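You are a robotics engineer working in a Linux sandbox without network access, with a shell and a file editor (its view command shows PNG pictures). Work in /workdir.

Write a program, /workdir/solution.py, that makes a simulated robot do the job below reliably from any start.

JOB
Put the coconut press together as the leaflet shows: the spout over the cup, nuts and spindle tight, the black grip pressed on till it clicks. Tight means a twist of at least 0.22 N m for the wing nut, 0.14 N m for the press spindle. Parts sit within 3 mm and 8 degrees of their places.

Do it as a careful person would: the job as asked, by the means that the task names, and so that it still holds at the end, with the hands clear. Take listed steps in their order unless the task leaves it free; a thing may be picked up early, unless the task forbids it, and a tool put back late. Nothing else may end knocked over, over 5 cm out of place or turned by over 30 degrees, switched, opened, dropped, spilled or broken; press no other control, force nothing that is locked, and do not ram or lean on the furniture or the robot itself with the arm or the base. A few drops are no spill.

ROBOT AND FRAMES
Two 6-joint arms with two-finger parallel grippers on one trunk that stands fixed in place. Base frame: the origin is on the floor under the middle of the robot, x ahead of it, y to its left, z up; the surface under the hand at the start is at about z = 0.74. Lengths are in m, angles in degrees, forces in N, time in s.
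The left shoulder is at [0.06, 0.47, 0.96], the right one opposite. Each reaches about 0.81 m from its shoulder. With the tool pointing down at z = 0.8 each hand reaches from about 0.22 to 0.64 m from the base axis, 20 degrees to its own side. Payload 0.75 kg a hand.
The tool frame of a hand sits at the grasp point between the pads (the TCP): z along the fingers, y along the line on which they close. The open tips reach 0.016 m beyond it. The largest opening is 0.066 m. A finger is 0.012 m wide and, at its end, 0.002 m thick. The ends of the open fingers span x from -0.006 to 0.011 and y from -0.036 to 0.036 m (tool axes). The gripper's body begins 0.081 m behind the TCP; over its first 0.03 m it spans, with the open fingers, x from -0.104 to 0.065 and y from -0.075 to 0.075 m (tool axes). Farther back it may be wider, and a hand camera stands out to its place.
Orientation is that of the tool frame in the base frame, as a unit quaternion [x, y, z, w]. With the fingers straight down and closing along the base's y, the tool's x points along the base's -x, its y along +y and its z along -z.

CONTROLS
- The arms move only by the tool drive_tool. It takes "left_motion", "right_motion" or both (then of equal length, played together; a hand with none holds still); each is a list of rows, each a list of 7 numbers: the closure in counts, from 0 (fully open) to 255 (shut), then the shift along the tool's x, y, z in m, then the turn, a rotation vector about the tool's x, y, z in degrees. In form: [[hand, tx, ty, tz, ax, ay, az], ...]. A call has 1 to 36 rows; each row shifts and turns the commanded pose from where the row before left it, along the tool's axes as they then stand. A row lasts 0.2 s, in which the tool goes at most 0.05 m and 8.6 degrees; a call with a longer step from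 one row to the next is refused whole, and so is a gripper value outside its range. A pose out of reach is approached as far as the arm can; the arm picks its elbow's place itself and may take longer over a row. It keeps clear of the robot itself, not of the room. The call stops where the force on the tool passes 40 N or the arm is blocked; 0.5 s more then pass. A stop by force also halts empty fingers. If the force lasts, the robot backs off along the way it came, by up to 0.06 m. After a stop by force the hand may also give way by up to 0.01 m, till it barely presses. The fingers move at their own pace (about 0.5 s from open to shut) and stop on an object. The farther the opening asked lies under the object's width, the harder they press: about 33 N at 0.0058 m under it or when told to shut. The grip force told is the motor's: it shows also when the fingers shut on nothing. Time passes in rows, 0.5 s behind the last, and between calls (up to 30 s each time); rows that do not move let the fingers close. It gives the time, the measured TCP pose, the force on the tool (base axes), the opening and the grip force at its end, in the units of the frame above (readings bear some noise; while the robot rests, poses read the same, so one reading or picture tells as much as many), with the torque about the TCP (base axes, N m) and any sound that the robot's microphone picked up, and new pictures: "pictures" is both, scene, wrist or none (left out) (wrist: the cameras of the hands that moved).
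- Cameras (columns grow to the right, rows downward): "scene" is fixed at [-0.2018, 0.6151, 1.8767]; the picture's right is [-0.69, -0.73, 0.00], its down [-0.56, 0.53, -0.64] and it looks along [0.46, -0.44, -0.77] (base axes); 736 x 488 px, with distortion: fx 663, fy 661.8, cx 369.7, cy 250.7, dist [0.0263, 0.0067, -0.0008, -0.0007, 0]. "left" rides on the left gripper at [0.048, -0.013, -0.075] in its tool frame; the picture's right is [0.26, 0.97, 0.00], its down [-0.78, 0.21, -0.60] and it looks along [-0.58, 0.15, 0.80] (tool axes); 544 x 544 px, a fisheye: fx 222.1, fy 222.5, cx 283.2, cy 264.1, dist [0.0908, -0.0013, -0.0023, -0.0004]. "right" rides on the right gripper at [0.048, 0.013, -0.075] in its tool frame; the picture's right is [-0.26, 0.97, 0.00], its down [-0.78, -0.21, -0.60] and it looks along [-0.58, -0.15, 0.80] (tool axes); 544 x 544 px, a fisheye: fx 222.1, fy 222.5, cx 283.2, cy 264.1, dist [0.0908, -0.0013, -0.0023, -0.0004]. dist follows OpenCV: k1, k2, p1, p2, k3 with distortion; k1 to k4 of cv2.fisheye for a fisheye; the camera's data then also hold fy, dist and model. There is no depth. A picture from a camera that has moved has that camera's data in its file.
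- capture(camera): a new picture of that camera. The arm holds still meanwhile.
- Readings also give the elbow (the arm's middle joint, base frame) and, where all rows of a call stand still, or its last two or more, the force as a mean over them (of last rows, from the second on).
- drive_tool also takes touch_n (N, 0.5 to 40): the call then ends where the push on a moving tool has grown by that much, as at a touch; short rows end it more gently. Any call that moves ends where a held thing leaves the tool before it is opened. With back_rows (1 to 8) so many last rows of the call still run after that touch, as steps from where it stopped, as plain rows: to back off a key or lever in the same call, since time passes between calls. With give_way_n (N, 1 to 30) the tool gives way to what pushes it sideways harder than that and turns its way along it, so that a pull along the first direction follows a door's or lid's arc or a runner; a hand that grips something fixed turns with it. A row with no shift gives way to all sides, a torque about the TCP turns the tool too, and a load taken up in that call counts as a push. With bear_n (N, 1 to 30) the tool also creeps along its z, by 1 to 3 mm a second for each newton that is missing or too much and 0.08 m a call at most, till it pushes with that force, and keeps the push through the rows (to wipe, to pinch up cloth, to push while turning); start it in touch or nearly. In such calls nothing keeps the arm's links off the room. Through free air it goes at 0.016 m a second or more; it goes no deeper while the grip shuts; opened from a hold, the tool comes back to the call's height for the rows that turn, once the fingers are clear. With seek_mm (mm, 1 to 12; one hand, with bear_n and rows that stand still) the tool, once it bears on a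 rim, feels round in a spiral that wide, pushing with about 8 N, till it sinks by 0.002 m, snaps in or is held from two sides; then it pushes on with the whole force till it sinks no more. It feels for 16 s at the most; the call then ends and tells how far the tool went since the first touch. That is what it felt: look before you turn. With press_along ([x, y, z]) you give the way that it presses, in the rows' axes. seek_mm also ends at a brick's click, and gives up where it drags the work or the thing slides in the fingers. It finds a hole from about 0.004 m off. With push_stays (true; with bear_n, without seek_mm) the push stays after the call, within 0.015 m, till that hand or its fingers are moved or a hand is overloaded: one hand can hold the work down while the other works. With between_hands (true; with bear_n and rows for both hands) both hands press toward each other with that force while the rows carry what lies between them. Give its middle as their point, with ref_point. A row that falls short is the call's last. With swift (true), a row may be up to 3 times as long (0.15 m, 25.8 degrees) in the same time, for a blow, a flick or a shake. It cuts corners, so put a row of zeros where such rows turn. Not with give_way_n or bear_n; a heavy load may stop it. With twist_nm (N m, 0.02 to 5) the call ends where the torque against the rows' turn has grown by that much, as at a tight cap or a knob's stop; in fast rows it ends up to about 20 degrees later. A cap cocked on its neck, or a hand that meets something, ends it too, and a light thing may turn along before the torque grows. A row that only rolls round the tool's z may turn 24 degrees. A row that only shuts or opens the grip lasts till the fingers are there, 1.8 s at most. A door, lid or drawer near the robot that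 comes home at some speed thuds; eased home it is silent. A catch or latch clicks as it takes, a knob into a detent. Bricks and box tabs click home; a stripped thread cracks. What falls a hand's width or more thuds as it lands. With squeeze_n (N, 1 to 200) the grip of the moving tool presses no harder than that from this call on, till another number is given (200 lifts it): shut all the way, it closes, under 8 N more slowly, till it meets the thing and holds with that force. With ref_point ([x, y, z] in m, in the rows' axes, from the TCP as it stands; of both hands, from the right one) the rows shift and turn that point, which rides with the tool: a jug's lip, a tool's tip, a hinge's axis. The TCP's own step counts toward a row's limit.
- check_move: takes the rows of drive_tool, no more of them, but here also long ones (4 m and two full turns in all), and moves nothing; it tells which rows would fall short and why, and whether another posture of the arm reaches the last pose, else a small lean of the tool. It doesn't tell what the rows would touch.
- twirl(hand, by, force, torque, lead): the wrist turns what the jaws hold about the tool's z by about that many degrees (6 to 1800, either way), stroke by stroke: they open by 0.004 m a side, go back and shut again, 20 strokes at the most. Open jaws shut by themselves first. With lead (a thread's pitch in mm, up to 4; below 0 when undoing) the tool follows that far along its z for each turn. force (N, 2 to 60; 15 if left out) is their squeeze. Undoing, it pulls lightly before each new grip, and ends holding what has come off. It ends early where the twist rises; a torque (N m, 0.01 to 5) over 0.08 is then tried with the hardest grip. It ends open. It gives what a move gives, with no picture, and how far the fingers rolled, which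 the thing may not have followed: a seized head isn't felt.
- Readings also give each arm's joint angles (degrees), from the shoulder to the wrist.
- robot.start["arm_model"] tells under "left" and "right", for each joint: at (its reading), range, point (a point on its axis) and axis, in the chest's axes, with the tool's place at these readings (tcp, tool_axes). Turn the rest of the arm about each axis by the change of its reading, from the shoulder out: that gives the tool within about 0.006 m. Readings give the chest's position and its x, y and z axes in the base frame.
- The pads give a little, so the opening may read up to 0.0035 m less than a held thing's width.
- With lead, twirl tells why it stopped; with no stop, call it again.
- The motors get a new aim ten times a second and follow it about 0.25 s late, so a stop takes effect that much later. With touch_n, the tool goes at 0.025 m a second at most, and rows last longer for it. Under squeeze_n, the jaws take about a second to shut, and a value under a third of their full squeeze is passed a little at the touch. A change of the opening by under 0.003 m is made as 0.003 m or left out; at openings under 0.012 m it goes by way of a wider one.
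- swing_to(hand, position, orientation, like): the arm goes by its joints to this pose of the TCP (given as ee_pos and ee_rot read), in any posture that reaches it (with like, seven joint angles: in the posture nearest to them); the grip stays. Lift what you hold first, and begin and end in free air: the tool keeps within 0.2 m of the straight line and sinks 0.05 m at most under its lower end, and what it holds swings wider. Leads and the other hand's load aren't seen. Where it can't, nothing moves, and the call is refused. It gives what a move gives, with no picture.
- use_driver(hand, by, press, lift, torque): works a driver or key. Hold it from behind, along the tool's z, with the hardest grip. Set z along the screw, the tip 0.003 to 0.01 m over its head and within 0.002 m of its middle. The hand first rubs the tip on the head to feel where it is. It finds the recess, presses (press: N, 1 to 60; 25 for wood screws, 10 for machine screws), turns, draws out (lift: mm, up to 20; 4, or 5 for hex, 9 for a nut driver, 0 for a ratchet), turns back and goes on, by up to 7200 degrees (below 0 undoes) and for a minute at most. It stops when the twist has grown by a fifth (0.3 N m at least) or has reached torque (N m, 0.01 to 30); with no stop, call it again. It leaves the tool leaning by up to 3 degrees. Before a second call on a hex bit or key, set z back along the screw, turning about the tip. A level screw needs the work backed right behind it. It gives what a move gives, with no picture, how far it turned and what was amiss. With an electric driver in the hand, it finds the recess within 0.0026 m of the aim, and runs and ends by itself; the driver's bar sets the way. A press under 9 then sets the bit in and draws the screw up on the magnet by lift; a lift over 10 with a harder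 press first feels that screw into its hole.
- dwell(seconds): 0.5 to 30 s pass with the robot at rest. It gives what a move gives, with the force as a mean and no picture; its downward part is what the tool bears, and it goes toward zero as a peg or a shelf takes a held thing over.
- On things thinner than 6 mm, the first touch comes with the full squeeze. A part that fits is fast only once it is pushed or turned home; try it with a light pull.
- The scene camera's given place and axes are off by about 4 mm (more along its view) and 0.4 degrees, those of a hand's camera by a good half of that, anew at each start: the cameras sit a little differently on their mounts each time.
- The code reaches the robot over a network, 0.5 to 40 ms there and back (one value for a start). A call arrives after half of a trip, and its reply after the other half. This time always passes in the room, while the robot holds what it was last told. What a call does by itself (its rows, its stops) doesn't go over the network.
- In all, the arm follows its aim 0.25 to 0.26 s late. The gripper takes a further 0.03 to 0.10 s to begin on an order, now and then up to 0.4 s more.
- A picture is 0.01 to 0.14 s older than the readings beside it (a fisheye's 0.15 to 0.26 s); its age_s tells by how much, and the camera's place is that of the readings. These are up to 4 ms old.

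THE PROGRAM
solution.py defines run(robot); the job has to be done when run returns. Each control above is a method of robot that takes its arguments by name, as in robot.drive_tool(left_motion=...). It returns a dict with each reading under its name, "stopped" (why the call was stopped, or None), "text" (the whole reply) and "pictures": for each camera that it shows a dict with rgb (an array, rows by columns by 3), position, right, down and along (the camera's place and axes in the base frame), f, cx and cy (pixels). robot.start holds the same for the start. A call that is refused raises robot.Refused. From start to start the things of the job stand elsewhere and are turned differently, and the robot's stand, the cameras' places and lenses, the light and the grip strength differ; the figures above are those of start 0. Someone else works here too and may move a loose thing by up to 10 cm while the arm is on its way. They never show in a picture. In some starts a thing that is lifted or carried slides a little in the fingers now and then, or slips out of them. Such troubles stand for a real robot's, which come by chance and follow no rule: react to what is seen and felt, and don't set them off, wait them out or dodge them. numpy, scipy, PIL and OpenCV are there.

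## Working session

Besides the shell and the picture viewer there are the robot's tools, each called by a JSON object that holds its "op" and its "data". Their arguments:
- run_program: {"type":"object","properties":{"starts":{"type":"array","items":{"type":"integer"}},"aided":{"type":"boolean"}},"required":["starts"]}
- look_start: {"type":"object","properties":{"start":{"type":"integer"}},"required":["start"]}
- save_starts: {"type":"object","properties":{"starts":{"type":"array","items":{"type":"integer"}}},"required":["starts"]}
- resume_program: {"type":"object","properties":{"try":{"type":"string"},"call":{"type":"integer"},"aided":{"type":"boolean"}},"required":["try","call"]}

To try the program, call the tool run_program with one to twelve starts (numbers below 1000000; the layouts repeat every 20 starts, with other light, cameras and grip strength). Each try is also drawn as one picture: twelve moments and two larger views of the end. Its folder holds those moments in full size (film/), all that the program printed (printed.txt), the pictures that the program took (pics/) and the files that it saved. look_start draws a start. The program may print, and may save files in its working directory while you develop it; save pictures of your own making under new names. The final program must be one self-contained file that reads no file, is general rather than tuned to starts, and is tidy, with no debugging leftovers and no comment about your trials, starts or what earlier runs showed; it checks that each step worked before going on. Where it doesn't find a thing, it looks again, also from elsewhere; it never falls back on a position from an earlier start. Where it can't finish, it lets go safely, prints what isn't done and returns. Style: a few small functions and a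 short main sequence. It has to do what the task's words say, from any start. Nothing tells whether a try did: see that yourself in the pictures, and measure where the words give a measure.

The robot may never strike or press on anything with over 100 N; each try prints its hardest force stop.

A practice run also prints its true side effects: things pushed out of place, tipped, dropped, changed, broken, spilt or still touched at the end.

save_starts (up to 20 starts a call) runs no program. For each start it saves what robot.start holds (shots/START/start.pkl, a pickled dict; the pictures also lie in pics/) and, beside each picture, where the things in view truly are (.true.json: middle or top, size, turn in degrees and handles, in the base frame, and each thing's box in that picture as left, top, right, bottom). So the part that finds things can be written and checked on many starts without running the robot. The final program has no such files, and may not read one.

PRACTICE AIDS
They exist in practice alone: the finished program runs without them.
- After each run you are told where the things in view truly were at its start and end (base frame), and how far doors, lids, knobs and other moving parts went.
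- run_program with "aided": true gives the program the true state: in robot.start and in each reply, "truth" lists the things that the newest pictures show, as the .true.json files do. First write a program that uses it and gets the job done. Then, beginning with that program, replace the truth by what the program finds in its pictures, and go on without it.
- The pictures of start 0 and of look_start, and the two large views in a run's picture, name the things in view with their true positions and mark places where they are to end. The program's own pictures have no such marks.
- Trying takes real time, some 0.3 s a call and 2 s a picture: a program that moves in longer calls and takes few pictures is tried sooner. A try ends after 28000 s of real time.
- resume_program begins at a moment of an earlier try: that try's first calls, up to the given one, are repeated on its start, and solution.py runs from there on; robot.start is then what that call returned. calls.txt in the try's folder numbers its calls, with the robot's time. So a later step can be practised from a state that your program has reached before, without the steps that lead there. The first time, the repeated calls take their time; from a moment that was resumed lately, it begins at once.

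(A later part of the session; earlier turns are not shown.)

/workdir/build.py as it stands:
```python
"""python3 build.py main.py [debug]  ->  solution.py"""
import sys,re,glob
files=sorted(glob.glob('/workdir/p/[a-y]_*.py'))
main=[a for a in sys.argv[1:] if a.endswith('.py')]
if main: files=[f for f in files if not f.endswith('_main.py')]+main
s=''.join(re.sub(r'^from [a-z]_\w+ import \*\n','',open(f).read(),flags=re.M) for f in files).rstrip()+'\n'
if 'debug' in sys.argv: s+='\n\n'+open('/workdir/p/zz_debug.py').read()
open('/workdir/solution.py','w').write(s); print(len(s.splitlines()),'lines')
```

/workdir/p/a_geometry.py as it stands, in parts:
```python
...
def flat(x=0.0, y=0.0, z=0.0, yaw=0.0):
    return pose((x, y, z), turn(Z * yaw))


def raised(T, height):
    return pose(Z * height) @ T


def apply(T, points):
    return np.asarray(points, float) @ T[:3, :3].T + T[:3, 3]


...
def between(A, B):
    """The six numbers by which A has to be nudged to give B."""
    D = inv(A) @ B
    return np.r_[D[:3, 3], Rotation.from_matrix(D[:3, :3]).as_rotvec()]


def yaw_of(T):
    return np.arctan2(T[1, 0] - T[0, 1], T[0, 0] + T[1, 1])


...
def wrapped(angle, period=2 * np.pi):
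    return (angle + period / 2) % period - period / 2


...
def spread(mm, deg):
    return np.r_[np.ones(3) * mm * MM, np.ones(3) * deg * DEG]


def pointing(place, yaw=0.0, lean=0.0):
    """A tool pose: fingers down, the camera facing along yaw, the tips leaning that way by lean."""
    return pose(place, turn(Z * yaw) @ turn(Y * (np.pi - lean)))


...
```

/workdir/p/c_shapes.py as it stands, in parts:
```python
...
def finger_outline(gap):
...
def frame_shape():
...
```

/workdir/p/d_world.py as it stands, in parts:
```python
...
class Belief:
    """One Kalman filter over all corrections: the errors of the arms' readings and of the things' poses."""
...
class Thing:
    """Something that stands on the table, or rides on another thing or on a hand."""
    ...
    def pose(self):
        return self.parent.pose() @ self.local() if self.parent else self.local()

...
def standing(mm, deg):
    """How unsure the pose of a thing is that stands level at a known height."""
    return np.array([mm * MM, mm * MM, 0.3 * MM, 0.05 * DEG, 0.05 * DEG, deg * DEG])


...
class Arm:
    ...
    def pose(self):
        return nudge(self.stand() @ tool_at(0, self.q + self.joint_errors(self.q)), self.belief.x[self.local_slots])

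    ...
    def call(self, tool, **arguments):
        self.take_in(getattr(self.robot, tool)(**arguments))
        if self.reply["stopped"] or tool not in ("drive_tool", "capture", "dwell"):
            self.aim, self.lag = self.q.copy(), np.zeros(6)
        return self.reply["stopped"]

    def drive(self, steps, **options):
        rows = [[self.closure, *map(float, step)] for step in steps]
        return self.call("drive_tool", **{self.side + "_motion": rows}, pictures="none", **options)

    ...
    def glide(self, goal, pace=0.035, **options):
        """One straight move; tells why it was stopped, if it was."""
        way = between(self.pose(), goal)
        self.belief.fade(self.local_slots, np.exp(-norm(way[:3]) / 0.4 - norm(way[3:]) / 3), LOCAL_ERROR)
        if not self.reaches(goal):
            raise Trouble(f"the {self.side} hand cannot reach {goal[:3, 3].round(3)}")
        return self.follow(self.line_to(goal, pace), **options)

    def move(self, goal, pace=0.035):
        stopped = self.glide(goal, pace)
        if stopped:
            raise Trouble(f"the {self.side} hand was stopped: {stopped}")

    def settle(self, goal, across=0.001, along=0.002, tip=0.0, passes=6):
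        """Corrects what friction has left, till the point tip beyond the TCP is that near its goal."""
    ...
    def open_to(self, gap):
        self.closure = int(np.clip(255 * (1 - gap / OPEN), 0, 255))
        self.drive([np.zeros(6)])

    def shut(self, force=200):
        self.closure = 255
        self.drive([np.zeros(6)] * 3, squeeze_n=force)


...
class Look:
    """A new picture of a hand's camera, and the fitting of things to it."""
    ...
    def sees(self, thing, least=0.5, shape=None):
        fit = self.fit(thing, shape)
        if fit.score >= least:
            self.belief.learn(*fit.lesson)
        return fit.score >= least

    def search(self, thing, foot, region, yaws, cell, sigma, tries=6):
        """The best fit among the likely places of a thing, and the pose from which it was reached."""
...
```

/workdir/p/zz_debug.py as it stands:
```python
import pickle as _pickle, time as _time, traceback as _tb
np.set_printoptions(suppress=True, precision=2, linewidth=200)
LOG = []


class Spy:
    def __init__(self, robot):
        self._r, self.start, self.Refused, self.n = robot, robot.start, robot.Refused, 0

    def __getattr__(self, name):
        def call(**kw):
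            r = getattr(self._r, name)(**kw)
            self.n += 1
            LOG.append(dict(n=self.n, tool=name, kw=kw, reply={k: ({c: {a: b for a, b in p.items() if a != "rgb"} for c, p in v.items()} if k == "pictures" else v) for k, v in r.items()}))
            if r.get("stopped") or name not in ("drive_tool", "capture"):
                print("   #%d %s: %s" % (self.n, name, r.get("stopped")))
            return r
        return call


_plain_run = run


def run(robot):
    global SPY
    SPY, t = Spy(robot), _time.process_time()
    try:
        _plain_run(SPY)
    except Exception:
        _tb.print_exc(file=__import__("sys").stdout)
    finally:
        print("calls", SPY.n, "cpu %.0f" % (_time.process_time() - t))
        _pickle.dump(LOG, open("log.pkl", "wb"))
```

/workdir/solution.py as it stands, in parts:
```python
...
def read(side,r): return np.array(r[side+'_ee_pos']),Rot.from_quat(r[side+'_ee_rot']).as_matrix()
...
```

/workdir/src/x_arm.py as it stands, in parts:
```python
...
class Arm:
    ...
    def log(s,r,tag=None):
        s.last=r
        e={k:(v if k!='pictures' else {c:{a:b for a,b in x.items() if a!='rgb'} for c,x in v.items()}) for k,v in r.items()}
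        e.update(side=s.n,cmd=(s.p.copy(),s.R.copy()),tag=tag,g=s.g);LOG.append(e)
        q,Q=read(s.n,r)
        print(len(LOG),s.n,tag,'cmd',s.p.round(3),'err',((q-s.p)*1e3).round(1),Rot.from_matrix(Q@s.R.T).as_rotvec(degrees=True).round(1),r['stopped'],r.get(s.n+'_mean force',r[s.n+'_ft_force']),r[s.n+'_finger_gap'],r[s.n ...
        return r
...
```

```bash
cd /workdir && cat > p/x1.py <<'E'
def show(tag,B,F,A):
    T=F.pose();print(tag,'frame',T[:2,3]*1e3,round(yaw_of(T)/DEG,2),'sd',np.sqrt(np.diag(B.P))[F.own][[0,1,5]]/[MM,MM,DEG],'err',B.x[A.joint_slots]/DEG,'local',B.x[A.local_slots]/spread(1,1))
def view(A,F,things,T,first=False):
    A.move(T);L=Look(A,things)
    if first:
        found=L.search(F,TABLE,[(0.28,0.62),(-0.25,0.15)],np.radians(np.arange(0,360,6)),0.004,standing(12,5),8)
        f,p=max(found,key=lambda x:x[0].score);F.put(None,p,standing(30,10))
    f=L.fit(F);print('  score %.2f n %d'%(f.score,f.count),'innov',f.lesson[2]/spread(1,1),'sd',np.sqrt(np.diag(f.lesson[1]))/spread(1,1))
    L.sees(F,0.45);show(A.side,A.belief,F,A)
def state(A,goal,tag):
    r=A.reply;print(tag,'miss',(A.pose()[:3,3]-goal[:3,3])*1e3,between(goal,A.pose())[3:]/DEG,'F',r.get(A.side+'_mean force'),r[A.side+'_wrist_torque'],'gap',A.gap,r[A.side+'_finger_force'],'aim-q',(A.aim-A.q)/DEG,r['stopped'])
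def run(robot):
    B=Belief();L,R=Arm(robot,'left',B),Arm(robot,'right',B);F=Thing(B,'frame',frame_shape());things=[F]
    for A in (L,R):
        A.move(pointing([*A.pose()[:2,3]*[0.9,1],1.02]))
        print(Look(A,[]).sees(A,0.4,finger_outline(A.gap)),B.x[A.camera.own]/spread(1,1))
    print(R.reply['text'])
    L.move(pointing([0.36,0.32,1.03]))
    view(R,F,things,pointing([0.42,-0.15,1.03],20*DEG),True)
    view(R,F,things,pointing([0.42,-0.10,0.99],100*DEG))
    view(R,F,things,pointing([0.33,-0.08,0.99],-40*DEG))
    view(R,F,things,pointing([0.45,-0.25,0.92],70*DEG,20*DEG))
    R.move(pointing([0.40,-0.32,1.03]))
    view(L,F,things,pointing([0.40,0.13,1.03],-20*DEG))
    view(L,F,things,pointing([0.40,0.08,0.99],-100*DEG))
    view(L,F,things,pointing([0.33,0.05,0.99],30*DEG))
    view(L,F,things,pointing([0.45,0.18,0.92],-70*DEG,20*DEG))
    L.move(pointing([0.35,0.10,1.05],-90*DEG,65*DEG))
    for yaw,lean in ((0,0),(90,0),(-90,0),(45,0),(90,60)):
        R.move(pointing([0.35,-0.10,1.0],yaw*DEG,lean*DEG));Look(L,[]);print('gripper pic',SPY.n)
        LOG[-1]['rel']=inv(L.camera.pose())@R.pose()
    L.move(pointing([0.36,0.32,1.03]))
    rng=np.random.default_rng(0)
    for k in range(14):
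        g=pointing([0.33+rng.uniform(-.05,.05),-0.05+rng.uniform(-.04,.0),0.975],rng.uniform(0,100)*DEG)
        R.move(raised(g,0.03));state(R,raised(g,0.03),'far ');R.move(g,0.015);state(R,g,'down')
        for j in range(3):
            n=SPY.n;ok=R.settle(g,0.0005,0.0015);state(R,g,' settle %d %s'%(SPY.n-n,ok))
            g=pose([*rng.normal(size=2)*0.0015,0])@g
    P=F.pose();c=apply(P,[0,0.03,0.056]);yaw=wrapped(yaw_of(P)+45*DEG-46*DEG,np.pi/2)+46*DEG
    g=pointing(c,yaw);view(R,F,things,raised(g,0.19));view(R,F,things,raised(g,0.06))
    P=F.pose();g=pointing(apply(P,[0,0.03,0.056]),yaw)
    R.settle(raised(g,0.035));R.move(g,0.012);R.settle(g,0.002,0.003);state(R,g,'at pedestal');Look(R,things).sees(F)
    R.shut();state(R,g,'shut');print(R.reply['text'])
    for h in (0.01,0.02,0.03):
        R.glide(raised(g,h),0.006);state(R,raised(g,h),'lift');f=Look(R,things).fit(F);print('  score %.2f'%f.score,f.lesson[2]/spread(1,1))
    R.glide(g,0.006);state(R,g,'down');R.glide(g,0.006);state(R,g,'down')
    hold=inv(P)@g
    for share in np.linspace(0,1,5)[1:]:
        goal=flat(*(P[:2,3]*(1-share)+np.array([0.345,-0.01])*share),TABLE,yaw_of(P)+share*wrapped(148*DEG-yaw_of(P)))@hold
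        R.glide(goal,0.008);state(R,goal,'drag')
    R.glide(goal,0.008);state(R,goal,'drag')
    R.open_to(OPEN);state(R,goal,'open');F.put(None,flat(*(goal@inv(hold))[:3,3],148*DEG),standing(10,6))
    print(Look(R,things).sees(F));show('after',B,F,R)
    R.move(raised(R.pose(),0.19),0.02)
    view(R,F,things,pointing([0.35,-0.15,1.03],20*DEG))
E
python3 build.py p/x1.py debug
```

```text
756 lines
```

{"op": "run_program", "data": {"starts": [0]}}

```text
start 0: the program ran to its end; ended at 2 s after 2 calls; force stops 0; side effects: none; picture: runs/004_start0/film.png
truly, at the start (base frame, m): press frame middle [0.437, -0.037, 0.842], turned -169.0 degrees; milk cup middle [0.344, 0.246, 0.764], turned -87.0 degrees; milk strainer middle [0.349, 0.362, 0.755], turned -87.0 degrees; drip pan middle [0.516, 0.371, 0.757], turned -87.0 degrees; press basket middle [0.549, 0.249, 0.778], turned -87.0 degrees; plunger middle [0.447, 0.248, 0.762], turned -87.0 degrees; post spacer middle [0.486, -0.232, 0.763], turned -87.0 degrees; post spacer middle [0.488, -0.287, 0.763], turned -87.0 degrees; cross bar middle [0.565, -0.313, 0.75], turned -87.0 degrees; thick washer middle [0.416, -0.235, 0.757], turned -87.0 degrees; thick washer middle [0.418, -0.29, 0.757], turned -87.0 degrees; wing nut middle [0.341, -0.243, 0.754], turned -87.0 degrees; wing nut middle [0.344, -0.315, 0.754], turned -87.0 degrees; press spindle middle [0.492, -0.377, 0.776], turned -87.0 degrees; star grip middle [0.398, -0.391, 0.757], turned -87.0 degrees; fittings tray middle [0.455, -0.318, 0.755], turned -87.0 degrees
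truly, at the end (base frame, m): press frame middle [0.437, -0.037, 0.842], turned -169.0 degrees; milk cup middle [0.344, 0.246, 0.764], turned -87.0 degrees; milk strainer middle [0.349, 0.362, 0.755], turned -87.0 degrees; drip pan middle [0.516, 0.371, 0.757], turned -87.0 degrees; press basket middle [0.549, 0.249, 0.778], turned -87.0 degrees; plunger middle [0.447, 0.248, 0.762], turned -87.0 degrees; post spacer middle [0.486, -0.232, 0.763], turned -87.0 degrees; post spacer middle [0.488, -0.287, 0.763], turned -87.0 degrees; cross bar middle [0.565, -0.313, 0.75], turned -87.0 degrees; thick washer middle [0.416, -0.235, 0.757], turned -87.0 degrees; thick washer middle [0.418, -0.29, 0.757], turned -87.0 degrees; wing nut middle [0.341, -0.243, 0.754], turned -87.0 degrees; wing nut middle [0.344, -0.315, 0.754], turned -87.0 degrees; press spindle middle [0.492, -0.377, 0.776], turned -87.0 degrees; star grip middle [0.398, -0.391, 0.757], turned -87.0 degrees; fittings tray middle [0.455, -0.318, 0.755], turned -87.0 degrees
Traceback (most recent call last):
  File "solution.py", line 751, in run
    _plain_run(SPY)
    ~~~~~~~~~~^^^^^
  File "solution.py", line 681, in run
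    print(Look(A,[]).sees(A,0.4,finger_outline(A.gap)),B.x[A.camera.own]/spread(1,1))
          ~~~~^^^^^^
  File "solution.py", line 636, in __init__
    arm.call("capture", camera=arm.side)
    ~~~~~~~~^^^^^^^^^^^^^^^^^^^^^^^^^^^^
  File "solution.py", line 554, in call
    self.take_in(getattr(self.robot, tool)(**arguments))
    ~~~~~~~~~~~~^^^^^^^^^^^^^^^^^^^^^^^^^^^^^^^^^^^^^^^^
  File "solution.py", line 525, in take_in
    self.reply, self.gap = reply, reply[self.side + "_finger_gap"]
                                  ~~~~~^^^^^^^^^^^^^^^^^^^^^^^^^^^
KeyError: 'left_finger_gap'
calls 2 cpu 0
```

```bash
cd /workdir && python3 - <<'E'
s=open('p/d_world.py').read()
s=s.replace('''    def drive(self, steps, **options):
        rows = [[self.closure, *map(float, step)] for step in steps]
        return self.call("drive_tool", **{self.side + "_motion": rows}, pictures="none", **options)''','''    def drive(self, steps, pictures="none", **options):
        rows = [[self.closure, *map(float, step)] for step in steps]
        return self.call("drive_tool", **{self.side + "_motion": rows}, pictures=pictures, **options)''')
s=s.replace('arm.call("capture", camera=arm.side)','arm.drive([np.zeros(6)], pictures="wrist")')
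s=s.replace('tool not in ("drive_tool", "capture", "dwell")','tool != "drive_tool"')
open('p/d_world.py','w').write(s)
E
python3 build.py p/x1.py debug
```

```text
756 lines
```

{"op": "run_program", "data": {"starts": [0], "aided": true}}

```text
start 0: the program ran to its end; ended at 416 s after 225 calls; force stops 0; side effects: none; picture: runs/005_start0/film.png
truly, at the start (base frame, m): press frame middle [0.437, -0.037, 0.842], turned -169.0 degrees; milk cup middle [0.344, 0.246, 0.764], turned -87.0 degrees; milk strainer middle [0.349, 0.362, 0.755], turned -87.0 degrees; drip pan middle [0.516, 0.371, 0.757], turned -87.0 degrees; press basket middle [0.549, 0.249, 0.778], turned -87.0 degrees; plunger middle [0.447, 0.248, 0.762], turned -87.0 degrees; post spacer middle [0.486, -0.232, 0.763], turned -87.0 degrees; post spacer middle [0.488, -0.287, 0.763], turned -87.0 degrees; cross bar middle [0.565, -0.313, 0.75], turned -87.0 degrees; thick washer middle [0.416, -0.235, 0.757], turned -87.0 degrees; thick washer middle [0.418, -0.29, 0.757], turned -87.0 degrees; wing nut middle [0.341, -0.243, 0.754], turned -87.0 degrees; wing nut middle [0.344, -0.315, 0.754], turned -87.0 degrees; press spindle middle [0.492, -0.377, 0.776], turned -87.0 degrees; star grip middle [0.398, -0.391, 0.757], turned -87.0 degrees; fittings tray middle [0.455, -0.318, 0.755], turned -87.0 degrees
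truly, at the end (base frame, m): press frame middle [0.319, 0.009, 0.842], turned 156.0 degrees; milk cup middle [0.344, 0.246, 0.764], turned -87.0 degrees; milk strainer middle [0.349, 0.362, 0.755], turned -87.0 degrees; drip pan middle [0.516, 0.371, 0.757], turned -87.0 degrees; press basket middle [0.549, 0.249, 0.778], turned -87.0 degrees; plunger middle [0.447, 0.248, 0.762], turned -87.0 degrees; post spacer middle [0.486, -0.232, 0.763], turned -87.0 degrees; post spacer middle [0.488, -0.287, 0.763], turned -87.0 degrees; cross bar middle [0.565, -0.313, 0.75], turned -87.0 degrees; thick washer middle [0.416, -0.235, 0.757], turned -87.0 degrees; thick washer middle [0.418, -0.29, 0.757], turned -87.0 degrees; wing nut middle [0.341, -0.243, 0.754], turned -87.0 degrees; wing nut middle [0.344, -0.315, 0.754], turned -87.0 degrees; press spindle middle [0.492, -0.377, 0.776], turned -87.0 degrees; star grip middle [0.398, -0.391, 0.757], turned -87.0 degrees; basket tray middle [0.446, 0.316, 0.748], turned -87.0 degrees
right_finger_gap: 0.0591
right_finger_force: 33.6
right_joint angles: [47.4, 50.5, 0.0, 59.9, -0.3, 66.9, -9.0]
right_elbow: [0.2422, -0.2718, 1.105]
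right joints allow a turn about the tool's z of: [180.0, -160.0]
chest position: [0.0002, 0.0001, 0.96]
chest axes: [[1.0, 0.0, 0.0], [0.0, 1.0, 0.0], [0.0, 0.0, 1.0]]
lift miss [ 0.23  0.3  -7.54] [-0.06 -0.27  0.09] F None [0.2, -0.32, -0.09] gap 0.0591 32.8 aim-q [-0.04 -1.56 -0.6  -0.32  1.25 -0.2 ] None
  score 0.61 [ 0.75  0.76  0.43 -0.05 -0.08 -0.09]
lift miss [ -5.61  -7.32 -16.66] [0.08 2.5  0.76] F None [0.04, -0.34, -0.1] gap 0.0591 33.0 aim-q [ 0.21 -2.88 -1.46  0.06  0.84 -0.96] None
  score 0.03 [ 0.14  0.   -0.18  0.04 -0.03 -0.01]
lift miss [ -4.89  -9.32 -21.41] [-0.08  3.21 -0.38] F None [-0.21, -0.24, 0.02] gap 0.0591 33.0 aim-q [ 0.13 -4.93 -1.88  0.5   0.25 -0.41] None
  score 0.05 [ 0.21 -0.   -0.13 -0.01  0.02  0.01]
down miss [ 0.26 -1.01  4.99] [-0.14  0.12 -0.42] F None [-0.11, -0.19, 0.02] gap 0.0591 32.8 aim-q [ 0.42 -3.02 -1.04  0.38 -0.56  0.35] None
down miss [1.89 0.24 4.29] [ 0.02 -0.43 -0.67] F None [0.2, 0.29, 0.22] gap 0.0591 33.2 aim-q [ 0.57 -2.64 -0.91 -0.04 -0.63  1.18] None
drag miss [ 22.38 -10.29   3.75] [ 0.96 -1.3  -3.51] F None [0.15, 0.11, 1.0] gap 0.0594 33.1 aim-q [ 2.69 -4.44  0.43  1.05 -0.4   6.37] None
drag miss [ 12.95 -11.18   3.94] [ 0.13 -0.87  7.62] F None [0.01, -0.08, -0.01] gap 0.0597 32.9 aim-q [ 4.41 -3.45 -0.68  1.51  0.26  0.26] None
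drag miss [ 7.23 -2.81  4.52] [ 0.   -1.02  2.04] F None [-0.08, -0.05, -0.15] gap 0.0597 33.5 aim-q [ 5.03 -3.8  -0.36  2.12  0.07 -1.03] None
drag miss [-1.58  2.99  5.04] [-0.53 -0.69 -0.84] F None [-0.1, -0.11, -0.04] gap 0.0597 32.6 aim-q [ 4.66 -3.71 -0.4   2.25  0.02 -0.23] None
drag miss [-18.34  11.2    5.25] [-0.82  0.17 -1.33] F None [0.19, -0.01, -0.11] gap 0.0597 33.1 aim-q [ 2.52 -2.17 -1.03  1.48  0.32 -0.67] None
open miss [-22.17  13.88   8.33] [-1.09  0.38 -2.26] F [3.23, -3.34, -7.44] [0.06, -0.08, 0.06] gap 0.0659 0.3 aim-q [ 2.13 -1.93 -0.83  1.1  -0.08  0.04] None
True
after frame [324.17   2.45] 154.81 sd [2.66 2.38 0.42] err [-1.35 -0.25  0.43  0.79  2.32  0.75  0.26 -0.28  0.42] local [-0.06 -0.12  0.76  0.05 -0.11 -0.03]
  score 0.61 n 342 innov [ 3.15  0.12  0.95 -0.36 -0.1  -0.  ] sd [1.77 1.78 1.22 0.26 0.25 0.29]
right frame [322.85   2.8 ] 154.48 sd [2.61 2.26 0.37] err [-1.19  0.11  0.33  0.69  2.32  1.09  0.08 -0.4   0.49] local [-0.56 -0.37  0.31  0.28  0.04  0.15]
calls 225 cpu 7
```

```bash
cd /workdir && cat runs/005_start0/printed.txt | cut -c1-230; ls runs/005_start0/pics | grep png | tr '\n' ' '
```

```text
True [-0.7   0.09  1.22  0.12 -0.03  0.06]
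True [-0.23  1.27 -1.66 -0.06 -0.05 -0.13]
time: 4.6
left_ee_pos: [0.3112, 0.0622, 1.0175]
left_ee_rot: [0.0, 1.0, 0.004, -0.004]
left_ft_force: [0.0, -0.9, -1.9]
left_mean force: [0.09, -0.28, -1.19]
left_wrist_torque: [-0.05, -0.05, 0.04]
left_finger_gap: 0.0659
left_finger_force: 0.1
left_joint angles: [58.3, 25.2, 0.0, 62.7, 0.2, 92.8, 58.3]
left_elbow: [0.155, 0.3161, 1.2061]
right_ee_pos: [0.3293, -0.1997, 1.0197]
right_ee_rot: [0.001, 1.0, 0.001, 0.001]
right_ft_force: [2.5, 2.3, 1.3]
right_mean force: [2.39, 2.13, 0.83]
right_wrist_torque: [-0.09, 0.05, 0.01]
right_finger_gap: 0.0659
right_finger_force: 0.1
right_joint angles: [45.1, 4.6, 0.0, 92.1, 0.1, 83.2, 45.1]
right_elbow: [0.119, -0.411, 1.2541]
right joints allow a turn about the tool's z of: [130.0, -220.0]
chest position: [0.0002, 0.0001, 0.96]
chest axes: [[1.0, 0.0, 0.0], [0.0, 1.0, 0.0], [0.0, 0.0, 1.0]]
  score 0.71 n 379 innov [-2.43 -0.15  4.57 -0.94  2.1  -0.58] sd [41.03 39.61 28.72  2.59  3.47 10.4 ]
right frame [427.03 -37.67] -168.72 sd [11.54 13.72  2.45] err [-0.07 -0.13  0.44  0.21  1.88  0.08 -0.04  0.11 -0.  ] local [-0.01  0.   -0.03  0.01  0.03  0.  ]
  score 0.71 n 361 innov [-2.7   1.05  0.88  0.26  0.35 -0.09] sd [2.8  2.21 1.78 0.39 0.4  0.28]
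right frame [428.5  -35.91] -169.36 sd [10.06 12.92  1.64] err [-0.02 -0.19 -0.14  0.42  2.24  0.72  0.37  0.05  0.08] local [ 0.01  0.15  0.03 -0.06 -0.14 -0.03]
  score 0.73 n 332 innov [-0.3  -0.91  1.56  0.08  0.16  0.04] sd [2.27 2.68 1.41 0.38 0.36 0.3 ]
right frame [426.19 -36.6 ] -169.36 sd [ 9.24 12.66  1.57] err [-0.03 -0.49  0.53  0.64  1.87  0.72  0.16  0.31  0.09] local [-0.27  0.18  0.36 -0.02  0.03 -0.  ]
  score 0.60 n 232 innov [ 1.2   1.55 -1.5   0.09  0.03  0.05] sd [3.61 1.81 2.33 0.36 0.45 0.37]
right frame [428.35 -39.12] -169.9 sd [ 9.18 11.95  1.52] err [-0.34 -0.89  0.58  0.71  2.06  0.97  0.46  0.18 -0.  ] local [-0.53  0.3   0.03 -0.01  0.02  0.05]
  score 0.66 n 272 innov [ -5.72 -14.38  -4.11  -1.45  -1.42   0.39] sd [31.28 28.4  31.33  3.34  2.76  3.24]
left frame [434.31 -43.88] -170.68 sd [3.51 4.04 0.54] err [-1.36  0.22 -0.39  0.28 -1.76 -0.2   0.06 -0.1  -0.  ] local [ 0.02 -0.02  0.03 -0.   -0.03 -0.  ]
  score 0.62 n 321 innov [ 0.18 -0.71 -0.5  -0.13 -0.18 -0.02] sd [2.14 1.98 2.03 0.47 0.42 0.31]
left frame [434.58 -44.29] -170.7 sd [3.16 3.26 0.48] err [-1.44  0.33 -0.38  0.31 -1.89 -0.27 -0.06 -0.07  0.04] local [-0.11 -0.04  0.02 -0.08 -0.01  0.01]
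  score 0.68 n 348 innov [-0.56 -0.47 -0.48 -0.26  0.21  0.11] sd [1.95 2.27 1.37 0.4  0.37 0.3 ]
left frame [434.13 -44.1 ] -170.62 sd [2.82 2.97 0.4 ] err [-1.41 -0.02 -0.06  0.25 -2.13 -0.26 -0.    0.    0.03] local [-0.22  0.04 -0.13  0.03  0.1   0.04]
  score 0.64 n 229 innov [ 0.88  0.84  0.27  0.01 -0.32 -0.1 ] sd [2.93 2.12 2.16 0.37 0.44 0.35]
left frame [434.8  -44.13] -170.76 sd [2.63 2.67 0.35] err [-1.29 -0.14  0.09  0.24 -2.33  0.    0.02  0.03 -0.14] local [-0.01  0.01 -0.07 -0.09  0.04  0.04]
gripper pic 29
gripper pic 31
gripper pic 34
gripper pic 37
gripper pic 40
far  miss [ 0.41 -1.31 -1.9 ] [0.53 0.23 0.08] F None [0.1, -0.04, 0.0] gap 0.0659 0.0 aim-q [ 0.25  0.26 -0.34  0.01 -0.01  0.07] None
down miss [-0.46  0.7  -1.11] [-0.13 -0.15 -0.07] F None [-0.08, 0.05, -0.02] gap 0.0659 0.1 aim-q [ 0.15  0.58 -0.1   0.36  0.09 -0.28] None
 settle 3 True miss [ 0.11  0.12 -0.  ] [-0.26 -0.03 -0.19] F None [-0.12, 0.03, 0.0] gap 0.0659 0.0 aim-q [ 0.14 -1.17  0.26  0.19 -0.06  0.02] None
 settle 2 True miss [ 0.11 -0.38 -0.28] [-0.14 -0.03  0.15] F None [-0.06, 0.03, -0.01] gap 0.0659 0.1 aim-q [-0.14 -1.04 -0.28  0.26 -0.01 -0.26] None
 settle 3 True miss [-0.14  0.44 -1.23] [-0.25 -0.15 -0.19] F None [-0.05, 0.07, -0.03] gap 0.0659 0.2 aim-q [-0.28  0.16 -0.07  0.28  0.06 -0.09] None
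far  miss [ 0.99 -1.09  0.22] [ 0.26 -0.02  0.2 ] F None [0.08, -0.04, 0.04] gap 0.0659 0.0 aim-q [-0.19  0.28 -0.32  0.03  0.    0.01] None
down miss [ 1.95  0.98 -0.18] [-0.09 -0.13 -0.07] F None [-0.07, 0.03, -0.02] gap 0.0659 0.1 aim-q [ 0.11 -1.47  0.65  0.41 -0.46 -0.15] None
 settle 2 True miss [-0.26  0.19  1.23] [-0.09 -0.13 -0.19] F None [-0.01, -0.01, 0.01] gap 0.0659 0.1 aim-q [ 0.1  -1.28  0.17  0.41 -0.35 -0.18] None
 settle 3 True miss [-0.37  0.33  0.95] [-0.2  -0.02 -0.41] F None [0.11, -0.03, -0.02] gap 0.0659 0.0 aim-q [ 0.03  0.34 -0.51  0.26  0.18 -0.19] None
 settle 6 False miss [-0.75 -0.38 -1.3 ] [-0.09  0.09 -0.63] F None [-0.09, 0.05, 0.02] gap 0.0659 0.2 aim-q [-0.17 -1.39  0.25  0.23 -0.06 -0.04] None
far  miss [ 0.34 -0.99 -0.64] [ 0.   -0.27 -0.  ] F None [0.06, -0.09, 0.03] gap 0.0659 0.0 aim-q [ 0.13 -1.14  0.28  0.18  0.36  0.  ] None
down miss [-0.86 -1.63 -0.08] [-0.   -0.05  0.06] F None [-0.1, 0.08, 0.01] gap 0.0659 0.0 aim-q [ 0.13  0.5   0.16  0.5  -0.06 -0.13] None
 settle 3 True miss [-0.41 -0.04 -0.79] [ 0.   -0.05  0.06] F None [0.05, -0.04, -0.01] gap 0.0659 0.0 aim-q [-0.23 -1.08 -0.34  0.5  -0.13 -0.19] None
 settle 1 True miss [-0.11  0.35  0.56] [-0.22 -0.29  0.52] F None [0.05, -0.06, 0.01] gap 0.0659 0.0 aim-q [-0.29 -0.97 -0.39  0.56 -0.   -0.4 ] None
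 settle 6 False miss [-0.8   0.7   0.72] [-0.57 -0.18  0.4 ] F None [0.0, 0.01, -0.02] gap 0.0659 0.1 aim-q [-0.18 -0.82 -0.48  0.27  0.12 -0.25] None
far  miss [-0.16 -0.29 -0.63] [0.01 0.33 0.09] F None [0.05, -0.05, -0.03] gap 0.0659 0.0 aim-q [-0.2   0.28 -0.29  0.14  0.01 -0.5 ] None
down miss [ 1.08  1.07 -2.3 ] [0.03 0.08 0.07] F None [-0.1, 0.04, -0.03] gap 0.0659 0.1 aim-q [-0.2  -1.47  0.42  0.61 -0.31 -0.57] None
 settle 1 True miss [0.15 0.1  0.29] [-0.01 -0.09 -0.25] F None [-0.07, 0.06, 0.01] gap 0.0659 0.2 aim-q [ 0.02 -1.46  0.46  0.53 -0.29 -0.23] None
 settle 6 False miss [ 0.93 -0.18 -0.61] [-0.31 -0.28 -0.25] F None [0.06, -0.04, 0.02] gap 0.0659 0.2 aim-q [ 0.2   0.6  -0.79  0.2   0.25 -0.12] None
 settle 6 False miss [-0.18  0.22  1.75] [-0.18 -0.46 -0.35] F None [-0.07, 0.05, 0.01] gap 0.0659 0.0 aim-q [-0.08  0.57 -0.53  0.29  0.13 -0.26] None
far  miss [-0.49  0.01 -1.54] [-0.07  0.37 -0.03] F None [0.08, -0.04, 0.01] gap 0.0659 0.1 aim-q [ 0.11 -1.14  0.14  0.22  0.18 -0.5 ] None
down miss [-0.61  0.82 -1.21] [-0.05 -0.29 -0.37] F None [-0.07, 0.05, -0.03] gap 0.0659 0.0 aim-q [-0.1   0.41 -0.19  0.34  0.13 -0.14] None
 settle 5 True miss [ 0.06  0.14 -0.29] [-0.14 -0.21 -0.21] F None [0.1, -0.01, -0.01] gap 0.0659 0.1 aim-q [ 0.15  0.26 -0.18  0.32 -0.17 -0.18] None
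 settle 1 True miss [ 0.34 -0.09 -1.16] [-0.14 -0.05  0.28] F None [-0.08, 0.04, 0.02] gap 0.0659 0.0 aim-q [-0.13 -1.04  0.15  0.41 -0.15 -0.33] None
 settle 3 True miss [-0.19 -0.39 -0.24] [-0.32  0.1   0.11] F None [0.02, -0.04, 0.0] gap 0.0659 0.0 aim-q [ 0.07 -1.17  0.29  0.36  0.06 -0.09] None
far  miss [-0.84 -1.15 -0.97] [ 0.1   0.21 -0.36] F None [0.1, -0.05, 0.03] gap 0.0659 0.2 aim-q [-0.2   0.53 -0.82  0.2   0.51  0.23] None
down miss [2.47 2.   1.57] [-0.32 -0.18  0.26] F None [-0.09, 0.04, 0.02] gap 0.0659 0.0 aim-q [ 0.02 -0.09  1.1   0.2  -0.79  0.2 ] None
 settle 3 True miss [-0.06  0.49  0.57] [-0.25 -0.27  0.53] F None [0.08, -0.07, 0.02] gap 0.0659 0.0 aim-q [-0.19 -1.2  -0.39  0.26 -0.01 -0.2 ] None
 settle 1 True miss [0.27 0.4  1.39] [-0.18 -0.62  0.52] F None [0.04, -0.02, 0.01] gap 0.0659 0.0 aim-q [-0.2   0.33 -0.35  0.26 -0.12 -0.06] None
 settle 3 True miss [ 0.05 -0.49 -0.54] [-0.21 -0.38  0.21] F None [0.0, 0.08, -0.01] gap 0.0659 0.0 aim-q [ 0.07 -1.1  -0.1   0.27  0.14 -0.26] None
far  miss [0.55 0.63 0.75] [ 0.17 -0.14  0.32] F None [0.09, -0.05, -0.02] gap 0.0659 0.1 aim-q [ 0.   -1.33  0.45  0.25  0.1  -0.26] None
down miss [ 0.02 -0.01  0.65] [-0.36 -0.36  0.39] F None [-0.06, 0.04, -0.01] gap 0.0659 0.1 aim-q [-0.1   0.49  0.08  0.27 -0.03 -0.48] None
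 settle 0 True miss [ 0.02 -0.01  0.65] [-0.36 -0.36  0.39] F None [-0.06, 0.04, -0.01] gap 0.0659 0.1 aim-q [-0.1   0.49  0.08  0.27 -0.03 -0.48] None
 settle 5 True miss [-0.1  -0.02  0.09] [-0.42 -0.26  0.24] F None [0.0, 0.0, 0.0] gap 0.0659 0.1 aim-q [ 0.26  0.44 -0.47  0.19  0.06 -0.06] None
 settle 1 True miss [-0.32 -0.36  0.09] [-0.42 -0.26  0.24] F None [-0.05, 0.04, 0.03] gap 0.0659 0.1 aim-q [ 0.25 -0.9  -0.11  0.19  0.22 -0.12] None
far  miss [-0.99  0.33 -0.79] [ 0.19  0.13 -0.41] F None [0.08, -0.03, 0.02] gap 0.0659 0.0 aim-q [-0.25  0.44 -0.63  0.27  0.29 -0.26] None
down miss [0.99 1.38 1.19] [-0.12 -0.22  0.06] F None [-0.1, 0.02, 0.01] gap 0.0659 0.1 aim-q [-0.18  0.25  0.52  0.38 -0.57 -0.03] None
 settle 3 True miss [-0.36 -0.33  0.27] [-0.09 -0.48  0.32] F None [0.06, -0.09, 0.03] gap 0.0659 0.0 aim-q [-0.07 -0.94 -0.54  0.37  0.26 -0.29] None
 settle 1 True miss [ 0.11 -0.41 -0.96] [-0.22  0.13  0.47] F None [0.1, -0.06, -0.01] gap 0.0659 0.1 aim-q [-0.22  0.35 -0.57  0.37  0.21 -0.31] None
 settle 1 True miss [-0.24  0.42 -0.42] [-0.48  0.09  0.63] F None [-0.01, 0.01, -0.01] gap 0.0659 0.1 aim-q [-0.18 -1.09  0.01  0.1   0.31 -0.09] None
far  miss [ 1.68 -2.17  0.51] [0.04 0.02 0.04] F None [0.06, -0.11, -0.06] gap 0.0659 0.0 aim-q [ 0.34  0.61 -0.81  0.09  0.32  0.21] None
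down miss [-0.93  3.42 -0.08] [ 0.07 -0.23  0.11] F None [-0.07, 0.03, 0.02] gap 0.0659 0.0 aim-q [-0.01  0.23  0.41  0.66 -0.4  -0.25] None
 settle 5 True miss [0.43 0.04 0.64] [-0.25 -0.38  0.62] F None [-0.03, 0.08, 0.04] gap 0.0659 0.1 aim-q [ 0.13  0.36 -0.02  0.36  0.09 -0.27] None
 settle 2 True miss [-0.24  0.22 -0.31] [-0.24  0.14  0.36] F None [0.04, -0.08, -0.04] gap 0.0659 0.0 aim-q [-0.18  0.3  -0.54  0.3   0.19 -0.15] None
 settle 2 True miss [0.12 0.12 0.1 ] [-0.24  0.14  0.36] F None [0.01, 0.03, 0.01] gap 0.0659 0.2 aim-q [ 0.19 -1.11 -0.18  0.3   0.39 -0.24] None
far  miss [-0.67 -0.75  2.93] [ 0.08 -0.03 -0.  ] F None [-0.03, 0.02, 0.0] gap 0.0659 0.1 aim-q [-0.15 -0.83 -0.67  0.2   0.38 -0.31] None
down miss [0.15 0.74 1.57] [ 0.22 -0.37 -0.01] F None [-0.1, 0.06, -0.01] gap 0.0659 0.0 aim-q [-0.21  0.59 -0.21  0.7   0.25 -0.37] None
 settle 1 True miss [0.02 0.25 0.02] [-0.11 -0.34 -0.17] F None [-0.05, 0.0, 0.04] gap 0.0659 0.1 aim-q [-0.1   0.55 -0.23  0.4   0.37 -0.04] None
 settle 6 False miss [-0.25  0.61 -0.03] [-0.34 -0.24  0.07] F None [0.0, -0.03, 0.0] gap 0.0659 0.0 aim-q [-0.21 -1.13  0.02  0.22  0.31 -0.18] None
 settle 4 True miss [ 0.01  0.26 -0.32] [-0.33 -0.08 -0.42] F None [-0.05, 0.03, 0.02] gap 0.0659 0.2 aim-q [-0.12  0.35 -0.59  0.3   0.21  0.06] None
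far  miss [-0.14 -1.37  0.06] [ 0.15 -0.01  0.01] F None [0.08, -0.03, 0.01] gap 0.0659 0.2 aim-q [-0.1   0.62 -1.02  0.25  0.63  0.11] None
down miss [-0.13  2.32 -1.68] [-0.2   0.45  0.3 ] F None [-0.09, 0.03, -0.05] gap 0.0659 0.0 aim-q [ 0.18 -1.27  0.32  0.18 -0.32 -0.19] None
 settle 4 True miss [ 0.17 -0.16  0.52] [-0.44  0.45  0.42] F None [-0.02, -0.05, 0.03] gap 0.0659 0.0 aim-q [ 0.34 -1.18 -0.32  0.03 -0.06 -0.06] None
 settle 2 True miss [0.29 0.17 1.26] [-0.55  0.11  0.53] F None [0.05, 0.01, -0.02] gap 0.0659 0.1 aim-q [-0.21  0.3  -0.35  0.23  0.06 -0.01] None
 settle 3 True miss [-0.38  0.1  -1.36] [-0.2   0.45  0.53] F None [0.02, 0.02, -0.05] gap 0.0659 0.0 aim-q [ 0.21 -1.34  0.27  0.17 -0.09 -0.16] None
far  miss [-1.58 -1.57  0.11] [ 0.09 -0.17 -0.15] F None [0.03, 0.02, -0.01] gap 0.0659 0.0 aim-q [-0.07 -0.69 -0.81  0.12  0.9  -0.23] None
down miss [-1.59 -0.11  3.79] [-0.26 -0.13  0.13] F None [-0.1, 0.06, 0.03] gap 0.0659 0.0 aim-q [-0.14  0.65 -0.31  0.29  0.05 -0.08] None
 settle 3 True miss [ 0.1   0.36 -0.68] [-0.31  0.09  0.49] F None [-0.06, 0.02, -0.01] gap 0.0659 0.0 aim-q [ 0.18 -1.   -0.25  0.14  0.38 -0.26] None
 settle 4 True miss [-0.12 -0.03 -0.41] [-0.28 -0.02  0.49] F None [-0.04, 0.07, 0.02] gap 0.0659 0.1 aim-q [ 0.03  0.42 -0.25  0.22  0.27 -0.32] None
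 settle 4 True miss [ 0.28  0.2  -0.94] [-0.25  0.35  0.38] F None [0.02, -0.01, -0.03] gap 0.0659 0.1 aim-q [ 0.25  0.37 -0.14  0.07  0.01 -0.03] None
far  miss [ 1.36 -0.88  0.21] [ 0.24  0.16 -0.27] F None [0.04, -0.07, 0.02] gap 0.0659 0.1 aim-q [ 0.35 -1.12  0.06  0.2   0.34  0.04] None
down miss [-2.03  0.86 -0.09] [ 0.07  0.05 -0.2 ] F None [-0.09, 0.02, 0.0] gap 0.0659 0.0 aim-q [ 0.05  0.39  0.03  0.52 -0.13 -0.02] None
 settle 2 True miss [ 0.03  0.34 -0.24] [ 0.15 -0.31  0.37] F None [0.06, -0.04, 0.02] gap 0.0659 0.1 aim-q [-0.29 -1.18  0.11  0.61  0.33 -0.39] None
 settle 1 True miss [-0.2  -0.18  0.86] [ 0.04 -0.37  0.37] F None [0.06, -0.03, -0.01] gap 0.0659 0.1 aim-q [-0.25 -1.03  0.05  0.5   0.34 -0.21] None
 settle 0 True miss [-0.37 -0.06  0.86] [ 0.04 -0.37  0.37] F None [0.06, -0.03, -0.01] gap 0.0659 0.1 aim-q [-0.25 -1.03  0.05  0.5   0.34 -0.21] None
far  miss [-1.19 -1.33 -0.66] [ 0.26  0.39 -0.08] F None [0.07, -0.06, 0.0] gap 0.0659 0.0 aim-q [ 0.03  0.37 -0.69  0.44  0.28  0.12] None
down miss [ 0.45 -0.43  0.84] [-0.04 -0.2  -0.01] F None [-0.06, 0.04, -0.01] gap 0.0659 0.1 aim-q [ 0.05  0.53 -0.19  0.25 -0.04  0.13] None
 settle 6 False miss [-1.02 -0.34 -1.72] [ 0.18 -0.08 -0.12] F None [-0.08, 0.06, -0.04] gap 0.0659 0.1 aim-q [-0.15  0.35 -0.16  0.28  0.12  0.06] None
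 settle 3 True miss [-0.16 -0.19 -0.75] [ 0.07 -0.09  0.21] F None [0.04, -0.01, 0.0] gap 0.0659 0.1 aim-q [ 0.2  -1.02 -0.03  0.22 -0.25 -0.13] None
 settle 2 True miss [-0.41  0.16  0.44] [ 0.08 -0.09  0.44] F None [0.08, -0.03, -0.01] gap 0.0659 0.2 aim-q [-0.19  0.46 -0.67  0.22  0.35 -0.35] None
  score 0.70 n 460 innov [ 0.57 -0.94 -0.07 -0.02 -0.23 -0.09] sd [1.6  1.6  1.39 0.31 0.31 0.32]
right frame [435.48 -43.62] -170.68 sd [2.43 2.6  0.34] err [-1.16 -0.52  0.29  0.71  2.18  0.88  0.32  0.14  0.17] local [ 0.3  -0.24  0.    0.14 -0.08 -0.07]
  score 0.63 n 480 innov [ 0.16  0.21  0.3   0.16 -0.09 -0.07] sd [0.88 0.8  0.69 0.2  0.2  0.21]
right frame [435.64 -43.46] -170.67 sd [2.42 2.59 0.34] err [-1.16 -0.49  0.23  0.7   2.19  0.85  0.33  0.13  0.21] local [ 0.21 -0.25  0.19  0.06 -0.2  -0.1 ]
at pedestal miss [0.76 1.1  2.93] [ 0.05 -0.69 -0.01] F None [-0.05, 0.05, -0.02] gap 0.0659 0.2 aim-q [ 0.17  0.65 -0.16 -0.26  0.18 -0.11] None
shut miss [0.76 1.17 2.11] [ 0.05 -0.47 -0.01] F [-2.02, -2.02, 2.42] [0.55, 0.27, 0.0] gap 0.0591 33.6 aim-q [ 0.13  0.46  0.11 -0.22 -0.16 -0.16] None
time: 382.5
left_ee_pos: [0.3527, 0.3305, 1.0338]
left_ee_rot: [-0.009, 1.0, 0.005, -0.016]
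left_ft_force: [0.7, -0.3, -0.8]
left_mean force: [-0.14, 0.24, 0.18]
left_wrist_torque: [0.01, 0.03, 0.02]
left_finger_gap: 0.0659
left_finger_force: 0.1
left_joint angles: [25.3, -5.1, 0.0, 101.0, 0.3, 86.1, 26.3]
left_elbow: [0.0892, 0.4559, 1.2639]
right_ee_pos: [0.4399, -0.0582, 0.801]
right_ee_rot: [-0.473, 0.881, 0.005, 0.024]
right_ft_force: [-3.7, -3.0, 2.7]
right_mean force: [-2.02, -2.02, 2.42]
right_wrist_torque: [0.55, 0.27, 0.0]
right_finger_gap: 0.0591
right_finger_force: 33.6
right_joint angles: [47.4, 50.5, 0.0, 59.9, -0.3, 66.9, -9.0]
right_elbow: [0.2422, -0.2718, 1.105]
right joints allow a turn about the tool's z of: [180.0, -160.0]
chest position: [0.0002, 0.0001, 0.96]
chest axes: [[1.0, 0.0, 0.0], [0.0, 1.0, 0.0], [0.0, 0.0, 1.0]]
lift miss [ 0.23  0.3  -7.54] [-0.06 -0.27  0.09] F None [0.2, -0.32, -0.09] gap 0.0591 32.8 aim-q [-0.04 -1.56 -0.6  -0.32  1.25 -0.2 ] None
  score 0.61 [ 0.75  0.76  0.43 -0.05 -0.08 -0.09]
lift miss [ -5.61  -7.32 -16.66] [0.08 2.5  0.76] F None [0.04, -0.34, -0.1] gap 0.0591 33.0 aim-q [ 0.21 -2.88 -1.46  0.06  0.84 -0.96] None
  score 0.03 [ 0.14  0.   -0.18  0.04 -0.03 -0.01]
lift miss [ -4.89  -9.32 -21.41] [-0.08  3.21 -0.38] F None [-0.21, -0.24, 0.02] gap 0.0591 33.0 aim-q [ 0.13 -4.93 -1.88  0.5   0.25 -0.41] None
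  score 0.05 [ 0.21 -0.   -0.13 -0.01  0.02  0.01]
down miss [ 0.26 -1.01  4.99] [-0.14  0.12 -0.42] F None [-0.11, -0.19, 0.02] gap 0.0591 32.8 aim-q [ 0.42 -3.02 -1.04  0.38 -0.56  0.35] None
down miss [1.89 0.24 4.29] [ 0.02 -0.43 -0.67] F None [0.2, 0.29, 0.22] gap 0.0591 33.2 aim-q [ 0.57 -2.64 -0.91 -0.04 -0.63  1.18] None
drag miss [ 22.38 -10.29   3.75] [ 0.96 -1.3  -3.51] F None [0.15, 0.11, 1.0] gap 0.0594 33.1 aim-q [ 2.69 -4.44  0.43  1.05 -0.4   6.37] None
drag miss [ 12.95 -11.18   3.94] [ 0.13 -0.87  7.62] F None [0.01, -0.08, -0.01] gap 0.0597 32.9 aim-q [ 4.41 -3.45 -0.68  1.51  0.26  0.26] None
drag miss [ 7.23 -2.81  4.52] [ 0.   -1.02  2.04] F None [-0.08, -0.05, -0.15] gap 0.0597 33.5 aim-q [ 5.03 -3.8  -0.36  2.12  0.07 -1.03] None
drag miss [-1.58  2.99  5.04] [-0.53 -0.69 -0.84] F None [-0.1, -0.11, -0.04] gap 0.0597 32.6 aim-q [ 4.66 -3.71 -0.4   2.25  0.02 -0.23] None
drag miss [-18.34  11.2    5.25] [-0.82  0.17 -1.33] F None [0.19, -0.01, -0.11] gap 0.0597 33.1 aim-q [ 2.52 -2.17 -1.03  1.48  0.32 -0.67] None
open miss [-22.17  13.88   8.33] [-1.09  0.38 -2.26] F [3.23, -3.34, -7.44] [0.06, -0.08, 0.06] gap 0.0659 0.3 aim-q [ 2.13 -1.93 -0.83  1.1  -0.08  0.04] None
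True
after frame [324.17   2.45] 154.81 sd [2.66 2.38 0.42] err [-1.35 -0.25  0.43  0.79  2.32  0.75  0.26 -0.28  0.42] local [-0.06 -0.12  0.76  0.05 -0.11 -0.03]
  score 0.61 n 342 innov [ 3.15  0.12  0.95 -0.36 -0.1  -0.  ] sd [1.77 1.78 1.22 0.26 0.25 0.29]
right frame [322.85   2.8 ] 154.48 sd [2.61 2.26 0.37] err [-1.19  0.11  0.33  0.69  2.32  1.09  0.08 -0.4   0.49] local [-0.56 -0.37  0.31  0.28  0.04  0.15]
calls 225 cpu 7
000_left.png 000_right.png 000_scene.png 002_left.png 004_right.png 008_right.png 011_right.png 015_right.png 019_right.png 023_left.png 026_left.png 030_left.png 034_left.png 038_left.png 041_left.png 045_left.png 049_left.png 053_left.png 229_right.png 231_right.png 239_right.png 242_right.png 245_right.png 247_right.png 257_right.png 260_right.png 
```

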